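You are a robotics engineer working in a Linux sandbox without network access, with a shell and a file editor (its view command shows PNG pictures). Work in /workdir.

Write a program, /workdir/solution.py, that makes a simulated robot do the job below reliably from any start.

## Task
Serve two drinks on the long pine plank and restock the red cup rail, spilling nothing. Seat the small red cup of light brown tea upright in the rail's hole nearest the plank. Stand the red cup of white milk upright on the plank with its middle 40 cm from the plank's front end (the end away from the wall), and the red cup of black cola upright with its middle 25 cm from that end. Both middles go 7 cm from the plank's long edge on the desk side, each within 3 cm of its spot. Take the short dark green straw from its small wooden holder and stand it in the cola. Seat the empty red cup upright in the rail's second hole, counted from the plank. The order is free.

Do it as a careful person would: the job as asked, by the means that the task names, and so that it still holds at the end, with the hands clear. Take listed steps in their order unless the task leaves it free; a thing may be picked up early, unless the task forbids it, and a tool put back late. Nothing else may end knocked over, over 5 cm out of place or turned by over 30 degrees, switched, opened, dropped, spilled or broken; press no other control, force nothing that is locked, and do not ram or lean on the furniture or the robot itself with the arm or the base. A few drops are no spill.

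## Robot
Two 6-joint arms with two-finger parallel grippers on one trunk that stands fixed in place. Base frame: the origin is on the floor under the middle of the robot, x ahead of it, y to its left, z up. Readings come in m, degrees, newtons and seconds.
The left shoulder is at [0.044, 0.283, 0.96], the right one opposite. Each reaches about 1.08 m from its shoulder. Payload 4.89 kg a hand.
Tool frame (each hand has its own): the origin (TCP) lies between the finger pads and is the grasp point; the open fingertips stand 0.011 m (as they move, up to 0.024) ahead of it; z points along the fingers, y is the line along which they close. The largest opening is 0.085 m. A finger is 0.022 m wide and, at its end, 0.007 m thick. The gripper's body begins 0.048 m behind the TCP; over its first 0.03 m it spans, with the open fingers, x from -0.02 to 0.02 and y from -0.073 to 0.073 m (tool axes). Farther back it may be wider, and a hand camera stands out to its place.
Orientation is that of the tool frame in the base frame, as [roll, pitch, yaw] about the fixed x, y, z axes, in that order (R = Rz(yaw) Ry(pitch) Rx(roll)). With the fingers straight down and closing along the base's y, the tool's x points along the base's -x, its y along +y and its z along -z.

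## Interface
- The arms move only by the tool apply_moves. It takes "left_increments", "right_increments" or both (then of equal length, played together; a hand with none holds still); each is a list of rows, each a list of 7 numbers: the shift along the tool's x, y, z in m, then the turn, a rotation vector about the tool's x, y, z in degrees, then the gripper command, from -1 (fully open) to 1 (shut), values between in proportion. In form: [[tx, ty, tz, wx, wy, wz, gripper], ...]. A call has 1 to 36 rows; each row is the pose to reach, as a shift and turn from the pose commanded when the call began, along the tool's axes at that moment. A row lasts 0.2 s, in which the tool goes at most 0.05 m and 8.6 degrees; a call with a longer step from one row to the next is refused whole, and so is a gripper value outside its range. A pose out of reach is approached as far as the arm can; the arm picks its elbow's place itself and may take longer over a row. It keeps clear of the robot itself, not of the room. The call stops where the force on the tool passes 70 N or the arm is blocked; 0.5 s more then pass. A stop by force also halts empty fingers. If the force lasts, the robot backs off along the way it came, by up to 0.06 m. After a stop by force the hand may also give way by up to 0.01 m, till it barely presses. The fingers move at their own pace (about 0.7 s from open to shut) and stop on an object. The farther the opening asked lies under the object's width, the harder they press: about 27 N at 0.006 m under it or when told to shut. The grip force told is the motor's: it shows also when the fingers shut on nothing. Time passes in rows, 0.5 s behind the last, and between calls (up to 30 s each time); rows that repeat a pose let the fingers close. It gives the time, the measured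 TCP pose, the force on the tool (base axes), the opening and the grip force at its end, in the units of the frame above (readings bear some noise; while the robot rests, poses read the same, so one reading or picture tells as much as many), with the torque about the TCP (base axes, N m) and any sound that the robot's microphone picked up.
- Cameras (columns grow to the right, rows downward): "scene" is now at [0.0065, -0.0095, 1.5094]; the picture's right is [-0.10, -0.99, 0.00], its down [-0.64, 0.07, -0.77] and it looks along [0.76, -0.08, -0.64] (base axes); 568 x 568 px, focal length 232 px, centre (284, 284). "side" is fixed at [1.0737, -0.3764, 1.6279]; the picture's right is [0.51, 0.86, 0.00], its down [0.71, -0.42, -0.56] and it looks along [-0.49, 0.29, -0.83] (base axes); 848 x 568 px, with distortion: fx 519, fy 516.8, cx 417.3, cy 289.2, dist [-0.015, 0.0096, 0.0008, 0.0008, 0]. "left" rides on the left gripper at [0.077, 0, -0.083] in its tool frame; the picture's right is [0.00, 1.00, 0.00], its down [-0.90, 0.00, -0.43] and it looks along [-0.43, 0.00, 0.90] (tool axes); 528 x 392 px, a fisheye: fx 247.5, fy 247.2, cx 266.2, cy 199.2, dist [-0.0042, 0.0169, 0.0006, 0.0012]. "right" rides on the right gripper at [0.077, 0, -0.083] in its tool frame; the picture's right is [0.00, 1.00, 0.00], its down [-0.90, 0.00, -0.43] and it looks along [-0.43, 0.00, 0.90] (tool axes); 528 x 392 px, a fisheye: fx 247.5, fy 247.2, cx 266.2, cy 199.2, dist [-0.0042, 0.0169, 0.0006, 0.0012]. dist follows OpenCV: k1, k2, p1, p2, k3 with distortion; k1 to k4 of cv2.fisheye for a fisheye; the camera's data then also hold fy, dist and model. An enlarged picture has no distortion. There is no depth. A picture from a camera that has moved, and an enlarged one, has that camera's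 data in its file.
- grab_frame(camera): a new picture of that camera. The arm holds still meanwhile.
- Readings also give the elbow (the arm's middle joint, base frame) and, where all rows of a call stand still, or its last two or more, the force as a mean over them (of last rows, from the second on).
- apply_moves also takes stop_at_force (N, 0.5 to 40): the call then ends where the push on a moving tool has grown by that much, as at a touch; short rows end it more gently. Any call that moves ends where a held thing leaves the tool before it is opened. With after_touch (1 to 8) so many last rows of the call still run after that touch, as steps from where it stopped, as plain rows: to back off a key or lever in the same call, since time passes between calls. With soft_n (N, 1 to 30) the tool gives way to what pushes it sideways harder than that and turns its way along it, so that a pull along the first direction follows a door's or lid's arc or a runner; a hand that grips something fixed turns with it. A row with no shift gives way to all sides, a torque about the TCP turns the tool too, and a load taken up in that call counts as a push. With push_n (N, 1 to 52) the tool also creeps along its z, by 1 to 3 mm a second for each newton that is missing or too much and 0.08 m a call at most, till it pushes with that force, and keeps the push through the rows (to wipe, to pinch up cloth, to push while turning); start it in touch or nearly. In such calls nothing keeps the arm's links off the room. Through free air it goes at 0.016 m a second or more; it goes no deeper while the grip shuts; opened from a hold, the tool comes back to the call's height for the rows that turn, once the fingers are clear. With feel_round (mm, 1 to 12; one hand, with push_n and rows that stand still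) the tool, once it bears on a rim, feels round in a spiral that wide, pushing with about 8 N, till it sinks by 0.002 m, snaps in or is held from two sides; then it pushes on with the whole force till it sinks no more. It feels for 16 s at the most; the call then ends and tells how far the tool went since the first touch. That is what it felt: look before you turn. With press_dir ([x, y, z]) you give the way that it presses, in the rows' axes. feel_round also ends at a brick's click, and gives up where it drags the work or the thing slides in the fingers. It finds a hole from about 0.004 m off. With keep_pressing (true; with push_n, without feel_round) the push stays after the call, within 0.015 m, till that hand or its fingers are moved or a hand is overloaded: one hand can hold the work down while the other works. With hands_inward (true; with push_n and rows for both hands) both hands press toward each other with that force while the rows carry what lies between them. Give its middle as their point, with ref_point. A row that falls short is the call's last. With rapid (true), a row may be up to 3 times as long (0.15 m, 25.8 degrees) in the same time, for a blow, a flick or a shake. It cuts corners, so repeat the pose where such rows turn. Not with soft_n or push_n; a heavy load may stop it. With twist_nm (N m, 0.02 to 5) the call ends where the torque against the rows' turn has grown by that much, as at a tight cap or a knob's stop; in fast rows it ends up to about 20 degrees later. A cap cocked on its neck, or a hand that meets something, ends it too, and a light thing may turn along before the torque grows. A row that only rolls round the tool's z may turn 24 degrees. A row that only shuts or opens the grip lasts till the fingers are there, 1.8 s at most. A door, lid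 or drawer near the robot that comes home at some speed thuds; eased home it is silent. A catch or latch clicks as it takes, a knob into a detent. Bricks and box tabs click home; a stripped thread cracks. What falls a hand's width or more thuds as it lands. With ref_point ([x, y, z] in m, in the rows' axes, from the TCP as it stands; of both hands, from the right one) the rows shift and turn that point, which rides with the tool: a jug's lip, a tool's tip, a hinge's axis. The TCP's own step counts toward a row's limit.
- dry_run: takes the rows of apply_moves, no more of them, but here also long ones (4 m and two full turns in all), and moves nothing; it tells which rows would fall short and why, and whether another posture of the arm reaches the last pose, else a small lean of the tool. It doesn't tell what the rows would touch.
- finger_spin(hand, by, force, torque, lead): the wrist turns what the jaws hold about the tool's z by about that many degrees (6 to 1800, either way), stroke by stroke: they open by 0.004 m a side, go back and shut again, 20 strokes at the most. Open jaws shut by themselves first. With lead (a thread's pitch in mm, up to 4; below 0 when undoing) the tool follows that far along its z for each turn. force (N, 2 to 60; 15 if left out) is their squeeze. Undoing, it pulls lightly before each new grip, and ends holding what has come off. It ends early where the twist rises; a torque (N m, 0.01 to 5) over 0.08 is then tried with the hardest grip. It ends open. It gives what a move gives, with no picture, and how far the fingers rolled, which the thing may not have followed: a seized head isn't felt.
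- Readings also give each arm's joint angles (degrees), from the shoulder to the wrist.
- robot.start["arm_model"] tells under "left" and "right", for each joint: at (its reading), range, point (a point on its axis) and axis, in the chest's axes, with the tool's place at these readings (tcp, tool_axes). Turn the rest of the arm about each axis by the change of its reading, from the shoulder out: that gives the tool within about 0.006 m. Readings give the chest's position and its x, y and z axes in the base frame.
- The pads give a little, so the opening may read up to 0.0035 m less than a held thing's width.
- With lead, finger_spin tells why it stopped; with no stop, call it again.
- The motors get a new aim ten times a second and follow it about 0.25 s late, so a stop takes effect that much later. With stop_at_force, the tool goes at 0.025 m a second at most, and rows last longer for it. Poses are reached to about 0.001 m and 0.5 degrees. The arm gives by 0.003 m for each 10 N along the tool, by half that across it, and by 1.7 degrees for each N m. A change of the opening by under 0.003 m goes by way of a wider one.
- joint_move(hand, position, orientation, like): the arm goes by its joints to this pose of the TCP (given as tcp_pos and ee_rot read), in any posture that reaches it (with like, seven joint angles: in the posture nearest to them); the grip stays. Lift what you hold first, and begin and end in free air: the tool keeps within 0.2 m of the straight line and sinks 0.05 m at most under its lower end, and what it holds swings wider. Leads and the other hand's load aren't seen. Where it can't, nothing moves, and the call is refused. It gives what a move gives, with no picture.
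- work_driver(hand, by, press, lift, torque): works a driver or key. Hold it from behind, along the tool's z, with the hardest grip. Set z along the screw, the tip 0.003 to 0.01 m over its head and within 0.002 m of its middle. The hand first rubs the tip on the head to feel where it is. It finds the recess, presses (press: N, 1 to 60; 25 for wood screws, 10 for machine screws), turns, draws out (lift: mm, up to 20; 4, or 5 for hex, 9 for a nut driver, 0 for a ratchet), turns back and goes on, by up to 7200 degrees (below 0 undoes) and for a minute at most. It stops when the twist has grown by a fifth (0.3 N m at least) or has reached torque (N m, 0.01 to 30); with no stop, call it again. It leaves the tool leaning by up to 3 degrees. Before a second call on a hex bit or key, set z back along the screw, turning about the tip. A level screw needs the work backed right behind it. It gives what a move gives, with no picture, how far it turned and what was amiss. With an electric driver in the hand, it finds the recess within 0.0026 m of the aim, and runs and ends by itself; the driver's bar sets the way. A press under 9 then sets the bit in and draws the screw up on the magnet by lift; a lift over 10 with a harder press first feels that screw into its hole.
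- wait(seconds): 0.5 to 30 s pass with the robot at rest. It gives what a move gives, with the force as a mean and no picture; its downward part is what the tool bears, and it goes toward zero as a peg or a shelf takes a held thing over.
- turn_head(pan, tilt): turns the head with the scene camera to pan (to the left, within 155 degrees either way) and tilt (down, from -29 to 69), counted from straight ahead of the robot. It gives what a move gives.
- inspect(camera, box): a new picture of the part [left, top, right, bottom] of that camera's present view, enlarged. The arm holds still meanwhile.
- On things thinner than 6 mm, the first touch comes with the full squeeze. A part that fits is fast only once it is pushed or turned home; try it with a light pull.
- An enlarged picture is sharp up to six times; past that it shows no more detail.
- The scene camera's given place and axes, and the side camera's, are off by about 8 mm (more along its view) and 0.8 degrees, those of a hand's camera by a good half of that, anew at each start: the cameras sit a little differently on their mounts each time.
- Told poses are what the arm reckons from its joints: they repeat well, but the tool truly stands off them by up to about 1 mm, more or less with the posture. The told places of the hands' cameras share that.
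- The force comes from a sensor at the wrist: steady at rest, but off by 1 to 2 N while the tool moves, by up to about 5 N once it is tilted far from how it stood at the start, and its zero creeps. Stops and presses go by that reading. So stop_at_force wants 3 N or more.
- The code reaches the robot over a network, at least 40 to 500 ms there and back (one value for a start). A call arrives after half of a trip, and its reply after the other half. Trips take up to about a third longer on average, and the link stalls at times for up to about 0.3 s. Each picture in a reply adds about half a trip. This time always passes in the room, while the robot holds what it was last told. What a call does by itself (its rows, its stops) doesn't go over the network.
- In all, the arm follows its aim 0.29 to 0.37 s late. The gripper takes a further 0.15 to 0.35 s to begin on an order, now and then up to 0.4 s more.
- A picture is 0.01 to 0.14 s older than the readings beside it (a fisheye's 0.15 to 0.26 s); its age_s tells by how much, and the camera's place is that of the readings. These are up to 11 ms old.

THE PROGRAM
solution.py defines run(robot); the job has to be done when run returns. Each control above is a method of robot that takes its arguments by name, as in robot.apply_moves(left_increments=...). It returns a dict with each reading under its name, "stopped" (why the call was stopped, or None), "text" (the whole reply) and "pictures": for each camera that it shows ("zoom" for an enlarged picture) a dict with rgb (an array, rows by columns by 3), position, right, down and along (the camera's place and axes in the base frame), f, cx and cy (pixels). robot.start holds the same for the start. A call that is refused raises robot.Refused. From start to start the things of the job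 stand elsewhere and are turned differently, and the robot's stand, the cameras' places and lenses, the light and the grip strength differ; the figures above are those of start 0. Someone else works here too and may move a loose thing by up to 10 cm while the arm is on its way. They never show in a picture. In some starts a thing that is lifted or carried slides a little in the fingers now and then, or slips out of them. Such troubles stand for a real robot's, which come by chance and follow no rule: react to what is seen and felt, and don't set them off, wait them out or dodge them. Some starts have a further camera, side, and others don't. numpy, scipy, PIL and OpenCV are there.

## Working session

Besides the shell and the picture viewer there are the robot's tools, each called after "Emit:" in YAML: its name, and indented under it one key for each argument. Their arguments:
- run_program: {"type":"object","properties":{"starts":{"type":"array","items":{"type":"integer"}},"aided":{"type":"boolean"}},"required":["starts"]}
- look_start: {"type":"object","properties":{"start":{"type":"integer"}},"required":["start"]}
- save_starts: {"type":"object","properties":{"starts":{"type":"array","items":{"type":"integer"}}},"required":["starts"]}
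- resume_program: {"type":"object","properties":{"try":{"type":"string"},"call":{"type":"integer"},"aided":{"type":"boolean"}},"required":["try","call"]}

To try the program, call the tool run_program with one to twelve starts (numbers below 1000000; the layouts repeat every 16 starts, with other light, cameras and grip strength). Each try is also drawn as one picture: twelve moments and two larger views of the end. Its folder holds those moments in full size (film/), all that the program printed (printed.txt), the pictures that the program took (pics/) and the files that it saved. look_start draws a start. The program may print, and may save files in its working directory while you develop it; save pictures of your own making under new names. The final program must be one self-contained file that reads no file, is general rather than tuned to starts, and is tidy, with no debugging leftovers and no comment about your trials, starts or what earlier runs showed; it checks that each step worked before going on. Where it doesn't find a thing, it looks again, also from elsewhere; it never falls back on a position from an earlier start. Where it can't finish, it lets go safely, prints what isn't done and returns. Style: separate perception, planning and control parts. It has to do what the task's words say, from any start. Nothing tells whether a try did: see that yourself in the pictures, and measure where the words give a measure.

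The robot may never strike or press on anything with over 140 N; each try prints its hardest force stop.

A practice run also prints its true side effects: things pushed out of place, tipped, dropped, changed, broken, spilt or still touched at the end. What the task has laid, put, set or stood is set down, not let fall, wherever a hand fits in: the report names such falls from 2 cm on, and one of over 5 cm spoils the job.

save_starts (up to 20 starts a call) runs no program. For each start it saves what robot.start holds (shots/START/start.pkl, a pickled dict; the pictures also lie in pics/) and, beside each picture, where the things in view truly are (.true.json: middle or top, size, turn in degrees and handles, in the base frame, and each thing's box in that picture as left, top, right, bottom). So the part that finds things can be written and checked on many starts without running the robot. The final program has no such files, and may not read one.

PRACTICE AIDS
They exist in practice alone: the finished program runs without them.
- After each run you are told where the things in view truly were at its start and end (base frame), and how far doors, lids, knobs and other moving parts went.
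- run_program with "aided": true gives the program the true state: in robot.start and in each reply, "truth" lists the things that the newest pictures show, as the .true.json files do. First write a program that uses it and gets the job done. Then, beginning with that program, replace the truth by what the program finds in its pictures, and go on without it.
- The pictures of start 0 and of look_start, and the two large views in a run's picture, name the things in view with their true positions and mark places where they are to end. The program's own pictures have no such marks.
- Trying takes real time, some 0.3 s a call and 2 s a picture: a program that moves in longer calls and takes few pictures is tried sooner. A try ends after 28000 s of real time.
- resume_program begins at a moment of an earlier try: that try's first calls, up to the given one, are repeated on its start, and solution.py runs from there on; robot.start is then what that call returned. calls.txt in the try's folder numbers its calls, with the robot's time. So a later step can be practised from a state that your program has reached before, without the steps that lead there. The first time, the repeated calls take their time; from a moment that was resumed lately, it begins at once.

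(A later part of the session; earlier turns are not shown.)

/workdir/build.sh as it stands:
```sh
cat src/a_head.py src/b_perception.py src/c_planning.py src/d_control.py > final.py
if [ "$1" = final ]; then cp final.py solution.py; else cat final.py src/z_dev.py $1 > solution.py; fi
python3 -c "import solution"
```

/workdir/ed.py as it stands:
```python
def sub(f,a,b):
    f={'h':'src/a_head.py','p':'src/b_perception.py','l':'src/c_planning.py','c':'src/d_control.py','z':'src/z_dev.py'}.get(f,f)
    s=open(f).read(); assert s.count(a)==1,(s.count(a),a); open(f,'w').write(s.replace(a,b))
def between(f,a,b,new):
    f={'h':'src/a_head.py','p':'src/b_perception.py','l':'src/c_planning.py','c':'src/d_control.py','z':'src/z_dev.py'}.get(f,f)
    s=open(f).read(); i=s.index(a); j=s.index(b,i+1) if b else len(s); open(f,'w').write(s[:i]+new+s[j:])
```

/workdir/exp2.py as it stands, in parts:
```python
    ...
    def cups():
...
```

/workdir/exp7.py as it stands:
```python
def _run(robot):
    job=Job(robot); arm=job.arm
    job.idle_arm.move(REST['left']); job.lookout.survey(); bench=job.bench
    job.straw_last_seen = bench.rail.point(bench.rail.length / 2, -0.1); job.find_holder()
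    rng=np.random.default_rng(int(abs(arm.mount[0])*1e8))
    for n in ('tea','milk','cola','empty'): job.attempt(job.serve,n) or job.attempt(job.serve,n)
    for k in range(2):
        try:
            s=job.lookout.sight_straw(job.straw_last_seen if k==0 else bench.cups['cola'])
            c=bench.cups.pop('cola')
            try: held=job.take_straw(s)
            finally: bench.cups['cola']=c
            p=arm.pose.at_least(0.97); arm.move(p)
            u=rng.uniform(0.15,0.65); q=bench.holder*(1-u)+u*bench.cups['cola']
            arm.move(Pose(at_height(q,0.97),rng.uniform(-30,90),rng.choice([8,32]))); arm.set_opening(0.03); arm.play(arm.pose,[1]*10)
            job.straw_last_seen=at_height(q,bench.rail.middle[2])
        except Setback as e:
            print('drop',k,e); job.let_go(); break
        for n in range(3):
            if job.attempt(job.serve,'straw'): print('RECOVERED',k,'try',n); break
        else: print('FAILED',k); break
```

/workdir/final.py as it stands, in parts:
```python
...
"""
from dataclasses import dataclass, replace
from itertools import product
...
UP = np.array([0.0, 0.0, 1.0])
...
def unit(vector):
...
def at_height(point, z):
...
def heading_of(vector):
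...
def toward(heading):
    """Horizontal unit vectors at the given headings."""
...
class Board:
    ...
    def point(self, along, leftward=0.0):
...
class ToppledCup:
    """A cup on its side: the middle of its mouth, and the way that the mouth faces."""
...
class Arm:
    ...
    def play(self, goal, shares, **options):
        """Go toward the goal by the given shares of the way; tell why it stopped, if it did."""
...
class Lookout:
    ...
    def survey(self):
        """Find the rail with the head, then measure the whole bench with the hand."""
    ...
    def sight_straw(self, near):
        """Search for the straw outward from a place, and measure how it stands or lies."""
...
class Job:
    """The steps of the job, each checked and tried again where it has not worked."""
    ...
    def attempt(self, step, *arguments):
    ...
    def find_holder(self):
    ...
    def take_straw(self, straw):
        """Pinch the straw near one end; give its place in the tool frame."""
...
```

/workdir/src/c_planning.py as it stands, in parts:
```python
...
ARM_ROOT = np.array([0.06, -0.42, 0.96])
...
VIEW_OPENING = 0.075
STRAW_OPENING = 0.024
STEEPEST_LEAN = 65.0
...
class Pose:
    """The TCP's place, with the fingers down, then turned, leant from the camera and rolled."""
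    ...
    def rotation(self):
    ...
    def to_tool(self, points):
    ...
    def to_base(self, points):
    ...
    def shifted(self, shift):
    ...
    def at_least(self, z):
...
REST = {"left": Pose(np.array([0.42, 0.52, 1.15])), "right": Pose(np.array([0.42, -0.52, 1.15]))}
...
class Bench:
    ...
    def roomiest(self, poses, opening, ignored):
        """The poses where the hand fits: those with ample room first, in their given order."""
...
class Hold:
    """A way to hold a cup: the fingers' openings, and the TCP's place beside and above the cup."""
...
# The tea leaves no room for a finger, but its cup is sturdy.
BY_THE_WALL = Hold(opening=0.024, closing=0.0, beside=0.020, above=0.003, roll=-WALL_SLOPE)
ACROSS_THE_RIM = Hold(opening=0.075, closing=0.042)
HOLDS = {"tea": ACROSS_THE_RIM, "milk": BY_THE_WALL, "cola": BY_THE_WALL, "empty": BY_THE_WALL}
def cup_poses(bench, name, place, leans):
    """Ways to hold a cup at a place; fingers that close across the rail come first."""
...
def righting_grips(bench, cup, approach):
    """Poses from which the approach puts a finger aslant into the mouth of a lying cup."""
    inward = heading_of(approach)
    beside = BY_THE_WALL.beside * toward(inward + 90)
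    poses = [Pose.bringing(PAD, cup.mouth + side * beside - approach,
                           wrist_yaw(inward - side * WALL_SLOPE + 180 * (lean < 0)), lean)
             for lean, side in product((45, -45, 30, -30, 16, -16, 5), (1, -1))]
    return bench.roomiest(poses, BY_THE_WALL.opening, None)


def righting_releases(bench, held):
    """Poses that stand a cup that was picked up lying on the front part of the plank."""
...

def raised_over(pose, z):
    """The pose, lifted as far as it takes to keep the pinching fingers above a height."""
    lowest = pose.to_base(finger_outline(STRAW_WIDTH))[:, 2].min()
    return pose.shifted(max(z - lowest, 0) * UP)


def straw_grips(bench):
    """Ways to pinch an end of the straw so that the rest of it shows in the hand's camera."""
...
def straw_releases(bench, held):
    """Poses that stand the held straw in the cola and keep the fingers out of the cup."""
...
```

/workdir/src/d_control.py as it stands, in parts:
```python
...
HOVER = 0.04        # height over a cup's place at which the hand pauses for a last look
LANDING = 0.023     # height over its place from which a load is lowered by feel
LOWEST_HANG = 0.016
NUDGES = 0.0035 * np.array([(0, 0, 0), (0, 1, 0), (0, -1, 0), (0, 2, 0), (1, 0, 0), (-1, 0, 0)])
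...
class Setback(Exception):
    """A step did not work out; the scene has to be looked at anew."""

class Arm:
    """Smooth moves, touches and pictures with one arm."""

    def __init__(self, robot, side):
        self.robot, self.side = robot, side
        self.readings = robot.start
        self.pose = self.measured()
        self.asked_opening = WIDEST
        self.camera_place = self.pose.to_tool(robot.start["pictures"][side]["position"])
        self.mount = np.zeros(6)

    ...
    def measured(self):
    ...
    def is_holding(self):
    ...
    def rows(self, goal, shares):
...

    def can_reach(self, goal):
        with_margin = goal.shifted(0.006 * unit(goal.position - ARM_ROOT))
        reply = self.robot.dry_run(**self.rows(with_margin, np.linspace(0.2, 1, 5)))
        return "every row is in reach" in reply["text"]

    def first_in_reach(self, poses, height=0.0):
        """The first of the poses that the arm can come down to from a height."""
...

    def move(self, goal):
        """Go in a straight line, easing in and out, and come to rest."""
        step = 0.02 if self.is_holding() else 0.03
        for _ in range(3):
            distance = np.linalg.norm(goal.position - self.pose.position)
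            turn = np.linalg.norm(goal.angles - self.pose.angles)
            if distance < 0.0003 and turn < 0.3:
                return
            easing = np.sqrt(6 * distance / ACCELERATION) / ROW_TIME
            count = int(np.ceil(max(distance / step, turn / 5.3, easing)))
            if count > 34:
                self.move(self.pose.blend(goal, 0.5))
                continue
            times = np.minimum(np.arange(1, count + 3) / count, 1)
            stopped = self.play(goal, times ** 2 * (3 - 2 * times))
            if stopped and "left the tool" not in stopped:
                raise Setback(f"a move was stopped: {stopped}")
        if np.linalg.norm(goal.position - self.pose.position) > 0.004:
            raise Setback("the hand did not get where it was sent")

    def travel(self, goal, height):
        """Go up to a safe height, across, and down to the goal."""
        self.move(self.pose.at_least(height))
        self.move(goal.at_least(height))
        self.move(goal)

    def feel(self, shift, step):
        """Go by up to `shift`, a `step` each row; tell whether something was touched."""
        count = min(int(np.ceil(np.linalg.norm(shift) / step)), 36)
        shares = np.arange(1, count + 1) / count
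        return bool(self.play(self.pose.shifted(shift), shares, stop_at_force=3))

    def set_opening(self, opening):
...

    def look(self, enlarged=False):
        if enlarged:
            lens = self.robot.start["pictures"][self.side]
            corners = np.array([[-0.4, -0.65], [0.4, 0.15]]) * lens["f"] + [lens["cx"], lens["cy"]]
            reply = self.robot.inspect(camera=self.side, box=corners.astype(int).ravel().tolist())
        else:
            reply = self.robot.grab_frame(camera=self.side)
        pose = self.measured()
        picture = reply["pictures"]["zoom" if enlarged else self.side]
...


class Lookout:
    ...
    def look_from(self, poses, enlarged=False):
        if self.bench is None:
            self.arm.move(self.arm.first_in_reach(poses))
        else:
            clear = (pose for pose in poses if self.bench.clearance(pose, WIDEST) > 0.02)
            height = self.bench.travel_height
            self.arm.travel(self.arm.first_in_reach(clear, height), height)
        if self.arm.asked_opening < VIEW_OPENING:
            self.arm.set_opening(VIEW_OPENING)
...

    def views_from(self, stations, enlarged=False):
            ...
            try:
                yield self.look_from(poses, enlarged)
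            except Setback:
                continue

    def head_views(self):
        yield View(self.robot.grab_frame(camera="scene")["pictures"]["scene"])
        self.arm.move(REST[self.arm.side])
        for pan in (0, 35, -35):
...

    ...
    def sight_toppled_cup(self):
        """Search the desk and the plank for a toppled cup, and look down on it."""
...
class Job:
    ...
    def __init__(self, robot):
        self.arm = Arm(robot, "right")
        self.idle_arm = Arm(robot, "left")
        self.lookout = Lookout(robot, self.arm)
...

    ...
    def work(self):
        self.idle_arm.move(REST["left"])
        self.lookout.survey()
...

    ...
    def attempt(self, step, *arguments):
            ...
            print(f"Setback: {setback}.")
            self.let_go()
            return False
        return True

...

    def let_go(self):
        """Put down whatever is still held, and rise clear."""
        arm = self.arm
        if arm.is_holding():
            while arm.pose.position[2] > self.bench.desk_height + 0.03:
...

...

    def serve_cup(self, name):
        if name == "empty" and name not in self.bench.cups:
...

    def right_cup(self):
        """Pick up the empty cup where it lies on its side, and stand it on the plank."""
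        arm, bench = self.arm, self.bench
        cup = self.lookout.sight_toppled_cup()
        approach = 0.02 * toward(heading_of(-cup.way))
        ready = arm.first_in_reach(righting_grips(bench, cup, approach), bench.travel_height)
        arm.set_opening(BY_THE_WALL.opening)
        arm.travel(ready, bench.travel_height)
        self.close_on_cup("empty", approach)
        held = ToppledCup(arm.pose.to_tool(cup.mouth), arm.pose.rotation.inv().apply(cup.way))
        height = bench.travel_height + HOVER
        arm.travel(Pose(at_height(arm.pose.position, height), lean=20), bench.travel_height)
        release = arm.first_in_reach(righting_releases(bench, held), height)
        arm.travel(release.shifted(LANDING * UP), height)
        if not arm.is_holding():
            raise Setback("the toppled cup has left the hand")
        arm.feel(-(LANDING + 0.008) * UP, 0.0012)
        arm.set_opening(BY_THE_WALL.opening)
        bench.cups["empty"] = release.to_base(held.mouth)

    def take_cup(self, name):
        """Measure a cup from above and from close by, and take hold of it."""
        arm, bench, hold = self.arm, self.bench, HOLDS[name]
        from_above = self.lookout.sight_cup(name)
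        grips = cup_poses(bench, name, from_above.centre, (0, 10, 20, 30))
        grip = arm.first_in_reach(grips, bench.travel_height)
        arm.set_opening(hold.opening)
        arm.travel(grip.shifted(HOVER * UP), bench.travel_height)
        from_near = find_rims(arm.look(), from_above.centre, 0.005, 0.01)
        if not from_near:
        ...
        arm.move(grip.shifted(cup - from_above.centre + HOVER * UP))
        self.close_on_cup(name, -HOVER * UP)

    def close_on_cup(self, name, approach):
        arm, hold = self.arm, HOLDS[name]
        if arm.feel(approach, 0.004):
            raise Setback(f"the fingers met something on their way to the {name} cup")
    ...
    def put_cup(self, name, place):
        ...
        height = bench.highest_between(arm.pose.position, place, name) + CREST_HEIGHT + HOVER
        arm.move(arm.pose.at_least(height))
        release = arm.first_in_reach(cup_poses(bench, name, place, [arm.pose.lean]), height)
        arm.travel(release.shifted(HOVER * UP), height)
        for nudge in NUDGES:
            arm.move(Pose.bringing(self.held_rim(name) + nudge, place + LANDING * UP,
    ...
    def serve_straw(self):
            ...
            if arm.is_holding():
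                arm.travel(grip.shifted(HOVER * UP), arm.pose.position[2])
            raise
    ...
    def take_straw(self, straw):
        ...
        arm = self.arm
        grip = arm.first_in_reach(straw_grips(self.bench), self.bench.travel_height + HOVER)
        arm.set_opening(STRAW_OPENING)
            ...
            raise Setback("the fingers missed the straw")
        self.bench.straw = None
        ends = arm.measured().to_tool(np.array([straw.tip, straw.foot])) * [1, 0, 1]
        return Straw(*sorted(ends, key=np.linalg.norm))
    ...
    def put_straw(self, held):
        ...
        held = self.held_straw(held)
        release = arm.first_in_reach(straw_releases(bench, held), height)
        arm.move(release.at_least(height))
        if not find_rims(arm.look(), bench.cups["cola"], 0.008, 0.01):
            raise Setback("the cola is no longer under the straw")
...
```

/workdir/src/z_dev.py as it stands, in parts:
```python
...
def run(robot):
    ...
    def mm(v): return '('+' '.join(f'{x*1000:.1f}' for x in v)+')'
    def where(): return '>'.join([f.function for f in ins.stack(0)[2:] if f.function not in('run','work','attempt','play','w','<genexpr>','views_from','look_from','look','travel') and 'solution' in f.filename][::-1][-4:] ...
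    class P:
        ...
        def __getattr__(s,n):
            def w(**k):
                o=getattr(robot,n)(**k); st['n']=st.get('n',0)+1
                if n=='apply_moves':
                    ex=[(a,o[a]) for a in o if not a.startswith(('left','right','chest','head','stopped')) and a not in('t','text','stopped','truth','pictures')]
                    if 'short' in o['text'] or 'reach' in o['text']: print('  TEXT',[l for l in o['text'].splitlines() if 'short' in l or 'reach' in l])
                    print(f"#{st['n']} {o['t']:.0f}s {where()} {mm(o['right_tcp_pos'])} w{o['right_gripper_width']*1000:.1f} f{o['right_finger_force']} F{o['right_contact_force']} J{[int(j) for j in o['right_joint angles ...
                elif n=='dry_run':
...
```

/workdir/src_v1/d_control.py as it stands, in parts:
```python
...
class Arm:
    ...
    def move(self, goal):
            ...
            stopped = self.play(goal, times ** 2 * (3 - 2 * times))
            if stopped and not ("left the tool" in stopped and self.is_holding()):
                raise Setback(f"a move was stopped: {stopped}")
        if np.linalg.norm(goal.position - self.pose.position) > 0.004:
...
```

```bash
cd /workdir && cp -r src bak/src_pinchside && cat > /tmp/e.py <<'EOF'
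import sys; sys.path.insert(0,'/workdir')
from ed import *
sub('c','''class Arm:
''','''class OutOfReach(Setback):
    """The arm cannot get to where it is needed."""


class Arm:
''')
sub('c','''        self.readings = robot.start
''','''        self.root = ARM_ROOT * [1, 1 if side == "right" else -1, 1]
        self.readings = robot.start
''')
between('c','    def can_reach(','    def move(','''    def can_reach(self, goal):
        with_margin = goal.shifted(0.006 * unit(goal.position - self.root))
        reply = self.robot.dry_run(**self.rows(with_margin, np.linspace(0.2, 1, 5)))
        return "every row is in reach" in reply["text"]

''')
sub('c','''            if stopped and "left the tool" not in stopped:
''','''            if stopped and not ("left the tool" in stopped and self.is_holding()):
''')
sub('c','raise Setback("the hand did not get where it was sent")','raise OutOfReach("the hand did not get where it was sent")')
between('c','    def travel(','    def feel(','''    def go_over(self, poses, height):
        """Rise and cross to above the first of the poses that is in reach; give that pose."""
        self.move(self.pose.at_least(height))
        for pose in poses:
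            if self.can_reach(pose.at_least(height)):
                with suppress(OutOfReach):
                    self.move(pose.at_least(height))
                    return pose
        raise OutOfReach("no clear pose is in reach")

    def rest(self, height=0.0):
        self.go_over([REST[self.side]], height)

''')
sub('h','from dataclasses','from contextlib import suppress\nfrom dataclasses')
sub('c','self.arm.move(self.arm.first_in_reach(poses))','self.arm.go_over(poses, 0.0)')
sub('c','''            height = self.bench.travel_height
            self.arm.travel(self.arm.first_in_reach(clear, height), height)
''','''            self.arm.move(self.arm.go_over(clear, self.bench.travel_height))
''')
sub('c','''            try:
                yield self.look_from(poses, enlarged)
            except Setback:
                continue
''','''            with suppress(Setback):
                yield self.look_from(poses, enlarged)
''')
sub('c','self.arm.move(REST[self.arm.side])','self.arm.rest()')
sub('c','self.idle_arm.move(REST["left"])','self.helper.rest()')
sub('c','self.idle_arm = Arm','self.helper = Arm')
sub('c','''            self.let_go()
            return False''','''            self.let_go(self.arm)
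            return False''')
between('c','    def let_go(self):','    def serve_cup','''    def let_go(self, arm):
        """Put down whatever is still held, and rise clear."""
        if arm.is_holding():
            while arm.pose.position[2] > self.bench.desk_height + 0.03:
                if arm.feel(-HOVER * UP, 0.002):
                    break
            arm.set_opening(arm.asked_opening + PINCH_OPENING)
        arm.move(arm.pose.at_least(self.bench.travel_height))

    def withdraw(self):
        if self.bench is not None:
            self.let_go(self.arm)
            self.arm.rest()

''')
between('c','    def right_cup(self):','    def take_cup','''    def right_cup(self):
        """Pick up the empty cup where it lies on its side, and stand it on the plank."""
        arm, bench = self.arm, self.bench
        cup = self.lookout.sight_toppled_cup()
        approach = 0.02 * toward(heading_of(-cup.way))
        self.pinch_or_fetch(righting_grips(bench, cup, approach), approach)
        held = ToppledCup(arm.pose.to_tool(cup.mouth), arm.pose.rotation.inv().apply(cup.way))
        height = bench.travel_height + HOVER
        arm.go_over([Pose(at_height(arm.pose.position, height), lean=20)], bench.travel_height)
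        release = arm.go_over(righting_releases(bench, held), height)
        arm.set_down(release)
        bench.cups["empty"] = release.to_base(held.mouth)

    def pinch_or_fetch(self, grips, approach):
        """Pinch a thing; if it lies out of reach, have the other arm lay it nearer instead."""
        arm, helper, height = self.arm, self.helper, self.bench.travel_height
        with suppress(OutOfReach):
            return arm.pinch(arm.go_over(grips, height), approach)
        arm.rest(height)
        try:
            steep = [grip for grip in grips if abs(grip.lean) <= 30]
            helper.pinch(helper.go_over(steep, height), approach)
            helper.set_down(helper.go_over(handover_poses(self.bench, helper.pose), height))
        finally:
            self.let_go(helper)
            helper.rest()
        raise Setback("a fallen thing first had to be laid within reach")

''')
sub('c','''        grip = arm.first_in_reach(grips, bench.travel_height)
        arm.set_opening(hold.opening)
        arm.travel(grip.shifted(HOVER * UP), bench.travel_height)
''','''        grip = arm.go_over(grips, bench.travel_height)
        arm.set_opening(hold.opening)
        arm.move(grip.shifted(HOVER * UP))
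''')
sub('c','''        self.close_on_cup(name, -HOVER * UP)

    def close_on_cup(self, name, approach):
        arm, hold = self.arm, HOLDS[name]
        if arm.feel(approach, 0.004):''','''        if arm.feel(-HOVER * UP, 0.004):''')
sub('c','''        arm.move(arm.pose.at_least(height))
        release = arm.first_in_reach(cup_poses(bench, name, place, [arm.pose.lean]), height)
        arm.travel(release.shifted(HOVER * UP), height)
''','''        release = arm.go_over(cup_poses(bench, name, place, [arm.pose.lean]), height)
        arm.move(release.shifted(HOVER * UP))
''')
sub('c','arm.travel(grip.shifted(HOVER * UP), arm.pose.position[2])','arm.move(arm.go_over([grip.shifted(HOVER * UP)], arm.pose.position[2]))')
between('c','        grip = arm.first_in_reach(straw_grips','        self.bench.straw = None','''        grips = [grip.shifted(LANDING * UP) for grip in straw_grips(self.bench)]
        self.pinch_or_fetch(grips, -(LANDING + OVERTRAVEL) * UP)
''')
sub('c','''        arm = self.arm
        grips = [grip''','''        grips = [grip''')
sub('c','ends = arm.measured()','ends = self.arm.measured()')
sub('c','''        release = arm.first_in_reach(straw_releases(bench, held), height)
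        arm.move(release.at_least(height))
''','''        release = arm.go_over(straw_releases(bench, held), height)
''')
sub('c','''    def look(self, enlarged=False):''','''    def pinch(self, ready, approach):
        self.set_opening(PINCH_OPENING)
        self.move(ready)
        self.feel(approach, 0.002)
        self.set_opening(0.0)
        if not self.is_holding():
            self.set_opening(PINCH_OPENING)
            raise Setback("the fingers closed on nothing")

    def set_down(self, release):
        """Lower a pinched thing till it touches, let go and draw the fingers back."""
        self.move(release.shifted(LANDING * UP))
        self.feel(-(LANDING + OVERTRAVEL) * UP, 0.0012)
        self.set_opening(PINCH_OPENING)
        self.move(replace(self.pose, position=self.pose.to_base(-HOVER * UP)))

    def look(self, enlarged=False):''')
sub('c','LOWEST_HANG =','OVERTRAVEL = 0.008\nLOWEST_HANG =')
for f in ('src/c_planning.py','src/d_control.py'):
    s=open(f).read().replace('STRAW_OPENING','PINCH_OPENING').replace('BY_THE_WALL.opening','PINCH_OPENING').replace('Hold(opening=0.024','Hold(opening=PINCH_OPENING'); open(f,'w').write(s)
sub('l','def raised_over','''def handover_poses(bench, grip):
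    """Poses that lay a thing, just as it lay, on the part of the desk that both arms reach."""
    place = at_height(bench.rail.point(-0.02, -0.15), grip.position[2])
    poses = [replace(grip, position=place, yaw=yaw) for yaw in (-90, 90, -45, 45, 0)]
    return bench.roomiest(poses, PINCH_OPENING, "straw")


def raised_over''')
sub('z',"'look','travel')","'look','go_over')")
for f in ('exp7.py','exp8.py'):
    s=open(f).read().replace("job.idle_arm.move(REST['left'])","job.helper.rest()").replace('job.let_go()','job.let_go(arm)'); open(f,'w').write(s)
EOF
python3 /tmp/e.py; sh build.sh; sed -n '/def serve_straw/,$p' src/d_control.py
```

```text
    def serve_straw(self):
        arm, bench = self.arm, self.bench
        rim = self.lookout.sight_cup("cola")
        bench.cups["cola"] = rim.view.slide(rim.centre, bench.plank.middle[2] + CREST_HEIGHT)
        straw = self.lookout.sight_straw(self.straw_last_seen)
        if flat_distance(straw.foot, bench.cups["cola"]) < RIM_RADIUS and straw.way[2] > 0.7:
            return
        held = self.take_straw(straw)
        grip = arm.pose
        try:
            self.put_straw(held)
        except Setback:
            if arm.is_holding():
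                arm.move(arm.go_over([grip.shifted(HOVER * UP)], arm.pose.position[2]))
            raise
        finally:
            self.straw_last_seen = at_height(arm.pose.position, bench.rail.middle[2])

    def take_straw(self, straw):
        """Pinch the straw near one end; give its place in the tool frame."""
        grips = [grip.shifted(LANDING * UP) for grip in straw_grips(self.bench)]
        self.pinch_or_fetch(grips, -(LANDING + OVERTRAVEL) * UP)
        self.bench.straw = None
        ends = self.arm.measured().to_tool(np.array([straw.tip, straw.foot])) * [1, 0, 1]
        return Straw(*sorted(ends, key=np.linalg.norm))

    def held_straw(self, held):
        """The held straw's place in the tool frame, after it may have slid along its length."""
        pose = self.arm.measured()
        foot = find_held_foot(self.arm.look(), Straw(*map(pose.to_base, (held.tip, held.foot))))
        if foot is None or not self.arm.is_holding():
            raise Setback("the straw is not seen in the hand")
        return Straw(pose.to_tool(foot) + STRAW_LENGTH * held.way, pose.to_tool(foot))

    def put_straw(self, held):
        """Turn the held straw upright, lower it into the cola and let go."""
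        arm, bench = self.arm, self.bench
        height = bench.cups["cola"][2] + np.linalg.norm(held.foot) + HOVER
        arm.move(arm.pose.at_least(height))
        held = self.held_straw(held)
        release = arm.go_over(straw_releases(bench, held), height)
        if not find_rims(arm.look(), bench.cups["cola"], 0.008, 0.01):
            raise Setback("the cola is no longer under the straw")
        arm.move(release.shifted(LANDING * UP))
        arm.feel(-LANDING * UP, 0.002)
        bench.straw = Straw(*map(arm.pose.to_base, (held.tip, held.foot)))
        arm.set_opening(PINCH_OPENING)


def run(robot):
    job = Job(robot)
    for stage in (job.work, job.withdraw):
        try:
            stage()
        except Setback as setback:
            print(f"Stopped: {setback}.")
    print(f"Not done: {', '.join(job.undone)}." if job.undone else "All done.")
```

```bash
cd /workdir && cat > /tmp/e.py <<'EOF'
import sys; sys.path.insert(0,'/workdir')
from ed import *
sub('c','arm, helper, height = self.arm, self.helper, self.bench.travel_height','arm, helper, height = self.arm, self.helper, self.bench.travel_height + HOVER')
EOF
python3 /tmp/e.py
cat > exp9.py <<'EOF'

def _run(robot):
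    job=Job(robot); arm=job.arm
    job.helper.rest(); job.lookout.survey(); bench=job.bench
    job.straw_last_seen = bench.rail.point(bench.rail.length / 2, -0.1); job.find_holder()
    rng=np.random.default_rng(int(abs(arm.mount[0])*1e8))
    for n in ('tea','milk','cola'): job.attempt(job.serve,n) or job.attempt(job.serve,n)
    def truth(name):
        T=robot.grab_frame(camera='right')['truth']; T=T['things'] if isinstance(T,dict) else T
        return [(t['centre'],t['tilt']) for t in T if t['name'].endswith(name) and t['centre'][2]<0.79]
    o=job.lookout.sight_toppled_cup
    def spy():
        c=o(); print('seen',np.round(c.mouth-0.0235*c.way,3),round(heading_of(c.way)),truth('cup'))
        return c
    job.lookout.sight_toppled_cup=spy
    for k in range(2):
        if not (job.attempt(job.take_cup,'empty') or job.attempt(job.take_cup,'empty')): break
        h=rng.uniform(30,38); q=ARM_ROOT+0.87*toward(h)
        arm.move(arm.go_over((Pose(at_height(q,0.9),h+rng.uniform(-40,40),60) for _ in range(9)),0.95))
        arm.set_opening(0.03); arm.play(arm.pose,[1]*10); job.let_go(arm)
        for n in range(5):
            if job.attempt(job.serve,'empty'): print('CUP RECOVERED',k,'try',n); break
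        else: print('CUP FAILED',k); break
    try:
        job.take_straw(job.lookout.sight_straw(job.straw_last_seen))
        h=rng.uniform(32,40); q=ARM_ROOT+0.95*toward(h)
        arm.move(arm.go_over([Pose(at_height(q,0.86),h,40)],0.97)); arm.set_opening(0.03); arm.play(arm.pose,[1]*10); job.let_go(arm)
    except Setback as e: print('drop',e); return
    for n in range(4):
        if job.attempt(job.serve,'straw'): print('STRAW RECOVERED try',n); break
    job.withdraw()
EOF
sed -i "s/{mm(o\['right_tcp_pos'\])} w{o\['right_gripper_width'\]\*1000:.1f} f{o\['right_finger_force'\]} F{o\['right_contact_force'\]} J{\[int(j) for j in o\['right_joint angles'\]\]}/{'' if H=='right' else 'L'}{mm(o[H+'_tcp_pos'])} w{o[H+'_gripper_width']*1000:.1f} f{o[H+'_finger_force']} F{o[H+'_contact_force']} J{[int(j) for j in o[H+'_joint angles']]}/; s/                if n=='apply_moves':/                if n=='apply_moves':\n                    H='left' if 'left_increments' in k else 'right'/" src/z_dev.py; sh build.sh exp9.py; grep -n "H+" src/z_dev.py | cut -c1-100
```

```text
18:                    print(f"#{st['n']} {o['t']:.0f}s {where()} {'' if H=='right' else 'L'}{mm(o[H
```

Emit:
run_program:
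  starts: [2,7,4]
  aided: true

```text
start 2: the program ran to its end; ended at 1006 s after 896 calls; force stops 0; side effects: none; picture: runs/037_start2/film.png
truly, at the start (base frame, m): blue-marked cup middle [0.637, -0.16, 0.832], turned -73.0 degrees; fourth cup rail hole top [0.567, -0.065, 0.775], turned -90.0 degrees; cup middle [0.569, 0.028, 0.799], turned 10.0 degrees; serving plank top [0.8, -0.18, 0.808], turned -90.0 degrees; cup middle [0.563, 0.116, 0.799], turned -40.0 degrees; short stirring straw middle [0.671, 0.225, 0.791], turned -50.0 degrees; cup middle [0.748, 0.07, 0.774], turned 147.0 degrees; third cup rail hole top [0.569, 0.028, 0.775], turned -90.0 degrees; straw holder middle [0.668, 0.229, 0.764], turned -50.0 degrees
truly, at the end (base frame, m): blue-marked cup middle [0.567, -0.065, 0.799], turned -73.0 degrees; fourth cup rail hole top [0.567, -0.065, 0.775], turned -90.0 degrees; cup middle [0.901, -0.181, 0.832], turned 12.0 degrees; serving plank top [0.8, -0.18, 0.808], turned -90.0 degrees; cup middle [0.752, -0.181, 0.832], turned -40.0 degrees; short stirring straw middle [0.815, 0.18, 0.753], turned -52.0 degrees; cup middle [0.96, 0.022, 0.77], turned 86.0 degrees; third cup rail hole top [0.569, 0.028, 0.775], turned -90.0 degrees
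truly, parts that move: tripod head plate turns from 0 (shut) to 180 (open) degrees: 0 at the start, 0 to 0 on the way, 0 at the end; hole punch lever turns from 0 (shut) to 20 (open) degrees: -0 at the start, -0 to -0 on the way, -0 at the end; tripod head knob turns from 0 (shut) to 270 (open) degrees: 0 at the start, 0 to 0 on the way, 0 at the end; binder cover turns from 0 (shut) to 175 (open) degrees: -0 at the start, -0 to -0 on the way, -0 at the end
Setback: the empty cup is not standing anywhere in view.
seen [0.963 0.021 0.768] 15 [([0.96, 0.022, 0.77], 79)]
Setback: no clear pose is in reach.
Setback: the empty cup is not standing anywhere in view.
seen [0.963 0.021 0.768] 16 [([0.96, 0.022, 0.77], 79)]
Setback: no clear pose is in reach.
Setback: the empty cup is not standing anywhere in view.
seen [0.963 0.021 0.768] 15 [([0.96, 0.022, 0.77], 79)]
Setback: no clear pose is in reach.
Setback: the empty cup is not standing anywhere in view.
seen [0.963 0.021 0.768] 16 [([0.96, 0.022, 0.77], 79)]
Setback: no clear pose is in reach.
Setback: the empty cup is not standing anywhere in view.
CUP FAILED 0
Setback: no clear pose is in reach.
#801 811s take_straw>pinch_or_fetch>let_go>feel L(769.4 145.9 937.5) w0.0 f20.9 F[0.2, -0.3, 0.3] J[11, 39, 0, 66, 106, 90, -131] STOP stopped in row 
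Setback: no clear pose is in reach.
Setback: no clear pose is in reach.
#891 995s take_straw>pinch_or_fetch>let_go>feel L(795.6 164.7 806.5) w0.0 f20.8 F[0.0, -0.5, 0.6] J[9, 49, 0, 69, 118, 90, -132] STOP stopped in row 2
Setback: no clear pose is in reach.

start 7: the program ran to its end; ended at 1311 s after 1063 calls; force stops 0; side effects: none; picture: runs/037_start7/film.png
truly, at the start (base frame, m): blue-marked cup middle [0.653, -0.19, 0.832], turned -112.0 degrees; fourth cup rail hole top [0.567, -0.115, 0.775], turned -90.0 degrees; cup middle [0.569, -0.022, 0.799], turned 10.0 degrees; serving plank top [0.8, -0.23, 0.808], turned -90.0 degrees; cup middle [0.563, 0.066, 0.799], turned -40.0 degrees; short stirring straw middle [0.671, 0.175, 0.791], turned -50.0 degrees; cup middle [0.731, 0.019, 0.774], turned -23.0 degrees; third cup rail hole top [0.569, -0.022, 0.775], turned -90.0 degrees; straw holder middle [0.668, 0.179, 0.764], turned -50.0 degrees
truly, at the end (base frame, m): blue-marked cup middle [0.567, -0.116, 0.799], turned -113.0 degrees; fourth cup rail hole top [0.567, -0.115, 0.775], turned -90.0 degrees; cup middle [0.902, -0.23, 0.832], turned 12.0 degrees; serving plank top [0.8, -0.23, 0.808], turned -90.0 degrees; cup middle [0.753, -0.23, 0.832], turned -38.0 degrees; short stirring straw middle [0.787, 0.166, 0.753], turned -51.0 degrees; cup middle [0.995, 0.118, 0.77], turned -126.0 degrees; third cup rail hole top [0.569, -0.022, 0.775], turned -90.0 degrees
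truly, parts that move: tripod head knob turns from 0 (shut) to 270 (open) degrees: 0 at the start, 0 to 0 on the way, 0 at the end; tripod head plate turns from 0 (shut) to 180 (open) degrees: 0 at the start, 0 to 0 on the way, 0 at the end
Setback: the empty cup is not standing anywhere in view.
seen [ 0.779 -0.046  0.768] -143 [([0.78, -0.048, 0.77], 79)]
#260 376s serve_cup>right_cup>pinch_or_fetch>move L(735.3 -25.8 966.5) w0.0 f31.9 F[0.8, 0.7, 0.5] J[26, 36, 0, 80, 145, 98, 13] STOP stopped in row 1
Setback: a move was stopped: stopped in row 10 (left hand): the held thing left the tool; the commanded pose is now the measured one.
CUP RECOVERED 0 try 1
Setback: the empty cup is not standing anywhere in view.
seen [0.785 0.115 0.768] 106 [([0.787, 0.115, 0.77], 79)]
#408 556s serve_cup>right_cup>pinch_or_fetch>move L(798.2 149.3 960.2) w0.0 f32.2 F[0.9, 0.3, 1.2] J[1, 37, 0, 72, 114, 60, -82] STOP stopped in row 1
Setback: a move was stopped: stopped in row 11 (left hand): the held thing left the tool; the commanded pose is now the measured one.
Setback: the empty cup is not standing anywhere in view.
Setback: no toppled cup is in view.
Setback: the empty cup is not standing anywhere in view.
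Setback: no toppled cup is in view.
Setback: the empty cup is not standing anywhere in view.
Setback: no toppled cup is in view.
Setback: the empty cup is not standing anywhere in view.
CUP FAILED 1
Setback: no clear pose is in reach.
Setback: no clear pose is in reach.
Setback: no clear pose is in reach.
Setback: no clear pose is in reach.

start 4: the program ran to its end; ended at 1302 s after 924 calls; force stops 0; side effects: none; picture: runs/037_start4/film.png
truly, at the start (base frame, m): blue-marked cup middle [0.61, -0.164, 0.832], turned -146.0 degrees; fourth cup rail hole top [0.567, -0.065, 0.775], turned -90.0 degrees; cup middle [0.569, 0.028, 0.799], turned 10.0 degrees; serving plank top [0.8, -0.18, 0.808], turned -90.0 degrees; cup middle [0.563, 0.116, 0.799], turned -40.0 degrees; short stirring straw middle [0.671, 0.225, 0.791], turned -50.0 degrees; cup middle [0.743, 0.069, 0.774], turned -86.0 degrees; third cup rail hole top [0.569, 0.028, 0.775], turned -90.0 degrees; straw holder middle [0.668, 0.229, 0.764], turned -50.0 degrees
truly, at the end (base frame, m): blue-marked cup middle [0.567, -0.066, 0.799], turned -145.0 degrees; fourth cup rail hole top [0.567, -0.065, 0.775], turned -90.0 degrees; cup middle [0.902, -0.18, 0.832], turned 13.0 degrees; serving plank top [0.8, -0.18, 0.808], turned -90.0 degrees; cup middle [0.752, -0.181, 0.832], turned -39.0 degrees; short stirring straw middle [0.834, 0.087, 0.753], turned -57.0 degrees; cup middle [0.915, 0.052, 0.77], turned 63.0 degrees; third cup rail hole top [0.569, 0.028, 0.775], turned -90.0 degrees
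truly, parts that move: tripod head plate turns from 0 (shut) to 180 (open) degrees: 0 at the start, 0 to 0 on the way, 0 at the end; hole punch lever turns from 0 (shut) to 20 (open) degrees: -0 at the start, -0 to -0 on the way, -0 at the end; tripod head knob turns from 0 (shut) to 270 (open) degrees: 0 at the start, 0 to 0 on the way, 0 at the end
Setback: the empty cup is not standing anywhere in view.
seen [0.917 0.049 0.769] 1 [([0.915, 0.052, 0.77], 79)]
Setback: no clear pose is in reach.
Setback: the empty cup is not standing anywhere in view.
seen [0.917 0.049 0.769] 2 [([0.915, 0.052, 0.77], 79)]
Setback: no clear pose is in reach.
Setback: the empty cup is not standing anywhere in view.
seen [0.917 0.05  0.769] 2 [([0.915, 0.052, 0.77], 79)]
Setback: no clear pose is in reach.
Setback: the empty cup is not standing anywhere in view.
seen [0.917 0.049 0.769] 1 [([0.915, 0.052, 0.77], 79)]
Setback: no clear pose is in reach.
Setback: the empty cup is not standing anywhere in view.
CUP FAILED 0
Setback: no clear pose is in reach.
Setback: no clear pose is in reach.
Setback: no clear pose is in reach.
Setback: no clear pose is in reach.
```

```bash
cd /workdir && grep -v "pic\|find_bar" runs/037_start2/trace.txt | grep -v "  dry" | sed -n '/^#7[4-9][0-9].*take_straw/,/^#803/p' | cut -c1-200 | head -40; echo; grep "L(" runs/037_start7/trace.txt | cut -c1-230 | head -34; grep -A8 "^#79[0-9].*go_over\|^#79[0-9].* L(" runs/037_start2/trace.txt | grep dry | head
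```

```text
#747 691s take_straw>pinch_or_fetch>rest>move (421.0 -520.6 1149.9) w75.1 f0.0 F[0.1, 0.0, -1.1] J[-36, -19, 0, 104, 85, 89, -36]  
#749 698s serve_straw>take_straw>pinch_or_fetch>move L(770.7 146.7 966.0) w85.2 f0.0 F[-0.1, 0.0, -0.1] J[10, 38, 0, 63, 102, 90, -131]  
#750 700s take_straw>pinch_or_fetch>pinch>set_opening L(770.7 146.6 966.1) w24.0 f0.1 F[0.3, -0.1, 0.1] J[10, 38, 0, 63, 102, 90, -131]  
#751 703s take_straw>pinch_or_fetch>pinch>move L(770.2 146.3 802.8) w24.0 f0.0 F[0.1, -0.2, 0.4] J[10, 47, 0, 73, 121, 90, -131]  
#752 707s take_straw>pinch_or_fetch>pinch>feel L(770.6 146.9 773.9) w24.0 f0.0 F[0.3, -0.3, 0.3] J[10, 49, 0, 74, 124, 90, -131] STOP stopped in row 16 (left hand): the force on the tool changed by as
#753 708s take_straw>pinch_or_fetch>pinch>set_opening L(770.7 146.9 774.1) w6.0 f24.4 F[0.5, 0.3, 0.5] J[10, 49, 0, 74, 124, 90, -131]  
#754 712s serve_straw>take_straw>pinch_or_fetch>move L(770.1 146.8 966.6) w6.0 f23.7 F[0.5, 0.0, -0.1] J[10, 38, 0, 63, 102, 90, -131]  
#755 716s take_straw>pinch_or_fetch>let_go>feel L(770.5 146.7 926.7) w6.0 f24.2 F[0.5, -0.1, 0.2] J[10, 40, 0, 66, 107, 90, -131]  
#756 721s take_straw>pinch_or_fetch>let_go>feel L(770.2 146.6 886.6) w6.0 f24.4 F[0.3, 0.1, 0.2] J[10, 42, 0, 69, 111, 90, -131]  
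#757 726s take_straw>pinch_or_fetch>let_go>feel L(770.4 146.6 846.2) w6.0 f24.4 F[0.6, 0.1, 0.5] J[10, 44, 0, 71, 116, 90, -131]  
#758 730s take_straw>pinch_or_fetch>let_go>feel L(770.2 146.5 806.7) w6.0 f24.0 F[0.2, -0.1, 0.1] J[10, 47, 0, 73, 120, 90, -131]  
#759 735s take_straw>pinch_or_fetch>let_go>feel L(770.0 146.4 774.1) w6.0 f23.8 F[0.2, -0.5, 0.9] J[10, 49, 0, 74, 124, 90, -131] STOP stopped in row 18 (left hand): the force on the tool changed by a
#760 737s take_straw>pinch_or_fetch>let_go>set_opening L(770.1 146.4 774.2) w24.0 f0.0 F[0.5, -0.1, 0.0] J[10, 49, 0, 74, 124, 90, -131]  
#761 740s take_straw>pinch_or_fetch>let_go>move L(769.9 146.7 926.4) w24.0 f0.0 F[0.4, 0.3, -0.3] J[10, 40, 0, 67, 107, 90, -131]  
#763 746s take_straw>pinch_or_fetch>rest>move L(420.7 519.7 1150.6) w24.0 f0.1 F[0.4, -0.2, -0.2] J[-36, -19, 0, 104, 85, 90, -36]  
Setback: no clear pose is in reach.
#765 751s serve_straw>sight_cup>identify>move (752.7 -123.5 976.0) w75.1 f0.0 F[-0.1, -0.6, -1.1] J[16, 40, 0, 59, 96, 101, -73]  
#766 752s serve_straw>sight_cup>identify>move (751.7 -122.2 975.2) w75.1 f0.1 F[0.2, -0.3, -1.3] J[16, 40, 0, 58, 95, 101, -72]  
    contents_of cola(751.7 -181.0 856.4)
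#769 756s serve>serve_straw>sight_straw>move (620.4 172.0 1007.4) w75.1 f0.1 F[0.2, -1.4, -0.4] J[36, 35, 0, 69, 124, 86, -9]  
#772 760s serve_straw>sight_straw>measure_straw>move (773.3 154.9 926.4) w75.1 f0.1 F[-0.8, -0.7, -0.6] J[26, 58, 0, 38, 107, 73, -56]  
#773 762s serve_straw>sight_straw>measure_straw>move (773.2 154.7 896.8) w75.1 f0.1 F[-0.2, -0.6, -0.3] J[26, 59, 0, 40, 110, 73, -56]  
#775 764s serve_straw>sight_straw>measure_straw>move (773.2 154.8 925.9) w75.1 f0.1 F[-0.8, -0.9, -0.6] J[26, 58, 0, 38, 107, 73, -56]  
#777 768s serve_straw>sight_straw>measure_straw>move (768.7 160.7 926.2) w75.1 f0.0 F[1.0, -1.2, -0.2] J[34, 59, 0, 38, 112, 102, 38]  
#778 770s serve_straw>sight_straw>measure_straw>move (769.0 160.7 897.0) w75.1 f0.0 F[0.8, -0.8, -0.1] J[34, 60, 0, 40, 116, 102, 38]  
#780 772s serve_straw>sight_straw>measure_straw>move (768.8 160.5 926.1) w75.1 f0.0 F[0.9, -1.1, -1.0] J[34, 59, 0, 38, 113, 102, 38]  
#782 775s serve_straw>sight_straw>measure_straw>move (769.6 156.8 925.8) w75.1 f0.1 F[-0.2, -1.0, -0.3] J[29, 54, 0, 48, 122, 87, -8]  
#783 777s serve_straw>sight_straw>measure_straw>move (769.7 156.8 897.0) w75.1 f0.1 F[0.6, -0.8, -0.1] J[29, 55, 0, 50, 125, 87, -8]  
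    locate_straw 3 (820.9 185.9 753.3) (765.5 143.0 753.3) tilt 89.9
#785 780s serve_straw>take_straw>pinch_or_fetch>move (769.5 156.6 965.9) w75.1 f0.0 F[0.3, -1.0, -0.6] J[29, 53, 0, 45, 117, 87, -8]  
#793 787s take_straw>pinch_or_fetch>rest>move (420.3 -518.8 1151.5) w75.1 f0.0 F[0.3, -0.6, -1.1] J[-36, -19, 0, 104, 85, 90, -36]  
#794 788s take_straw>pinch_or_fetch>rest>move (419.9 -519.8 1150.6) w75.1 f0.0 F[-0.1, -0.4, -0.8] J[-36, -19, 0, 105, 85, 89, -36]  
#796 795s serve_straw>take_straw>pinch_or_fetch>move L(769.7 145.9 966.8) w24.0 f0.1 F[0.4, -0.1, -0.2] J[11, 38, 0, 63, 102, 90, -131]  
#797 798s take_straw>pinch_or_fetch>pinch>move L(769.3 145.4 802.5) w24.0 f0.1 F[0.6, -0.2, 0.3] J[11, 47, 0, 73, 121, 90, -131]  
#798 802s take_straw>pinch_or_fetch>pinch>feel L(769.4 145.4 773.8) w24.0 f0.1 F[-0.2, 0.0, 0.7] J[11, 49, 0, 74, 124, 90, -131] STOP stopped in row 16 (left hand): the force on the tool changed by as
#799 804s take_straw>pinch_or_fetch>pinch>set_opening L(769.4 145.4 774.1) w6.0 f24.6 F[0.5, 0.0, 0.9] J[11, 49, 0, 74, 124, 90, -131]  
#800 807s serve_straw>take_straw>pinch_or_fetch>move L(768.8 145.2 966.7) w6.0 f23.8 F[0.0, 0.1, -0.4] J[11, 38, 0, 63, 102, 90, -131]  
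#801 811s take_straw>pinch_or_fetch>let_go>feel L(769.4 145.9 937.5) w0.0 f20.9 F[0.2, -0.3, 0.3] J[11, 39, 0, 66, 106, 90, -131] STOP stopped in row 17 (left hand): the held thing left the tool; the 
#802 812s take_straw>pinch_or_fetch>let_go>set_opening L(769.5 145.9 937.3) w24.0 f0.0 F[0.4, -0.1, 0.0] J[11, 39, 0, 66, 106, 90, -131]  
#804 819s take_straw>pinch_or_fetch>rest>move L(420.2 519.6 1149.4) w24.0 f0.1 F[0.0, -0.2, 0.0] J[-36, -19, 0, 105, 85, 89, -36]  

#2 4s _run>rest>move L(420.0 519.6 1150.2) w85.2 f0.0 F[-0.1, 0.2, -0.1] J[-36, -19, 0, 104, 85, 90, -36]  
#252 358s serve_cup>right_cup>pinch_or_fetch>move L(725.6 -59.4 966.6) w85.2 f0.0 F[0.5, 0.9, -0.2] J[33, 42, 0, 65, 124, 115, 55]  
#253 360s serve_cup>right_cup>pinch_or_fetch>move L(726.9 -58.7 967.8) w85.2 f0.1 F[0.5, 0.0, 0.1] J[33, 42, 0, 65, 124, 115, 55]  
#254 362s right_cup>pinch_or_fetch>pinch>set_opening L(726.9 -58.6 967.9) w24.0 f0.1 F[0.6, 0.3, 0.1] J[33, 43, 0, 65, 124, 115, 55]  
#255 365s right_cup>pinch_or_fetch>pinch>move L(726.9 -58.6 785.3) w24.0 f0.0 F[0.5, 0.2, -0.1] J[33, 55, 0, 71, 143, 115, 55]  
#256 368s right_cup>pinch_or_fetch>pinch>feel L(743.0 -46.9 784.9) w24.0 f0.1 F[0.3, 0.0, 0.3] J[32, 55, 0, 70, 143, 114, 53]  
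#257 370s right_cup>pinch_or_fetch>pinch>set_opening L(742.9 -46.9 784.9) w11.3 f39.0 F[0.5, 0.1, 0.2] J[32, 55, 0, 70, 143, 115, 53]  
#258 373s serve_cup>right_cup>pinch_or_fetch>move L(742.4 -46.8 967.4) w11.3 f39.7 F[0.3, 0.1, 0.0] J[32, 43, 0, 64, 125, 115, 53]  
#260 376s serve_cup>right_cup>pinch_or_fetch>move L(735.3 -25.8 966.5) w0.0 f31.9 F[0.8, 0.7, 0.5] J[26, 36, 0, 80, 145, 98, 13] STOP stopped in row 10 (left hand): the held thing left the tool; the comma EXTRA [('heard', 'thud')]
#262 382s right_cup>pinch_or_fetch>rest>move L(419.3 518.1 1150.1) w0.0 f32.3 F[0.7, 1.1, 0.2] J[-36, -19, 0, 105, 85, 90, -36]  
#263 383s right_cup>pinch_or_fetch>rest>move L(419.8 520.2 1150.1) w0.0 f32.3 F[0.7, 0.8, 0.3] J[-36, -19, 0, 105, 85, 90, -36]  
#402 542s serve_cup>right_cup>pinch_or_fetch>move L(792.1 169.6 969.0) w0.0 f33.0 F[0.7, 0.5, 1.5] J[0, 36, 0, 73, 112, 60, -84]  
#403 544s serve_cup>right_cup>pinch_or_fetch>move L(791.8 168.9 967.0) w0.0 f31.9 F[1.0, 0.4, 1.6] J[0, 36, 0, 73, 113, 59, -84]  
#404 546s right_cup>pinch_or_fetch>pinch>set_opening L(791.8 168.8 967.0) w24.0 f0.1 F[0.7, 0.4, 1.9] J[0, 36, 0, 73, 113, 59, -84]  
#405 549s right_cup>pinch_or_fetch>pinch>move L(792.3 168.3 784.9) w24.0 f0.1 F[1.2, 0.5, 1.9] J[0, 48, 0, 81, 133, 59, -84]  
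#406 552s right_cup>pinch_or_fetch>pinch>feel L(798.1 149.5 785.5) w24.0 f0.1 F[0.6, 0.6, 1.2] J[1, 49, 0, 79, 133, 60, -82]  
#407 553s right_cup>pinch_or_fetch>pinch>set_opening L(798.1 149.2 785.6) w10.3 f39.2 F[0.7, 0.2, 2.0] J[1, 49, 0, 79, 133, 60, -82]  
#408 556s serve_cup>right_cup>pinch_or_fetch>move L(798.2 149.3 960.2) w0.0 f32.2 F[0.9, 0.3, 1.2] J[1, 37, 0, 72, 114, 60, -82] STOP stopped in row 11 (left hand): the held thing left the tool; the comma EXTRA [('heard', 'thud')]
#410 561s right_cup>pinch_or_fetch>rest>move L(418.8 519.1 1149.6) w0.0 f31.6 F[0.8, 0.0, 0.2] J[-36, -19, 0, 105, 85, 90, -36]  
#411 562s right_cup>pinch_or_fetch>rest>move L(419.9 519.8 1149.3) w0.0 f32.0 F[0.6, 0.3, 0.5] J[-36, -19, 0, 104, 85, 89, -36]  
#903 962s serve_straw>take_straw>pinch_or_fetch>move L(763.9 145.2 969.2) w0.0 f32.0 F[0.9, 0.9, 0.2] J[11, 37, 0, 64, 102, 90, -130]  
#904 963s serve_straw>take_straw>pinch_or_fetch>move L(762.6 145.3 966.9) w0.0 f32.1 F[1.2, 1.0, 0.3] J[11, 37, 0, 65, 102, 90, -130]  
#905 965s take_straw>pinch_or_fetch>pinch>set_opening L(762.5 145.2 966.9) w24.0 f0.0 F[0.8, 0.9, 0.0] J[11, 37, 0, 65, 103, 90, -130]  
#906 968s take_straw>pinch_or_fetch>pinch>move L(763.1 145.0 802.7) w24.0 f0.1 F[1.2, 0.9, 0.2] J[11, 46, 0, 75, 122, 90, -130]  
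#907 972s take_straw>pinch_or_fetch>pinch>feel L(763.4 144.9 773.5) w24.0 f0.4 F[0.8, 1.0, 0.9] J[11, 48, 0, 76, 125, 90, -130] STOP stopped in row 16 (left hand): the force on the tool changed by as muc 
#908 974s take_straw>pinch_or_fetch>pinch>set_opening L(763.4 144.9 773.7) w6.0 f38.1 F[1.0, 1.0, 0.4] J[11, 48, 0, 76, 125, 90, -130]  
#909 978s serve_straw>take_straw>pinch_or_fetch>move L(762.5 145.8 966.9) w6.0 f38.0 F[1.2, 0.7, -0.1] J[11, 37, 0, 65, 103, 90, -130]  
#910 982s take_straw>pinch_or_fetch>let_go>feel L(762.4 145.6 926.8) w6.0 f38.4 F[0.9, 1.0, -0.2] J[11, 39, 0, 69, 108, 90, -130]  
#911 987s take_straw>pinch_or_fetch>let_go>feel L(762.5 145.2 887.5) w6.0 f38.4 F[0.7, 1.0, -0.1] J[11, 41, 0, 71, 113, 90, -130]  
#912 992s take_straw>pinch_or_fetch>let_go>feel L(762.5 144.8 847.9) w6.0 f37.7 F[0.6, 1.1, 0.5] J[11, 43, 0, 73, 117, 90, -130]  
#913 997s take_straw>pinch_or_fetch>let_go>feel L(763.4 145.2 807.3) w6.0 f37.7 F[0.8, 1.3, 0.0] J[11, 46, 0, 75, 122, 90, -130]  
#914 1001s take_straw>pinch_or_fetch>let_go>feel L(763.5 145.0 773.9) w6.0 f37.8 F[0.9, 1.2, 0.7] J[11, 48, 0, 76, 125, 90, -130] STOP stopped in row 19 (left hand): the force on the tool changed by as muc 
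#915 1003s take_straw>pinch_or_fetch>let_go>set_opening L(763.5 145.0 773.9) w24.0 f0.0 F[0.9, 1.4, 0.1] J[11, 48, 0, 76, 125, 90, -130]  
#916 1006s take_straw>pinch_or_fetch>let_go>move L(762.7 145.6 926.9) w24.0 f0.1 F[0.9, 1.2, -0.1] J[11, 39, 0, 69, 108, 90, -130]  
```

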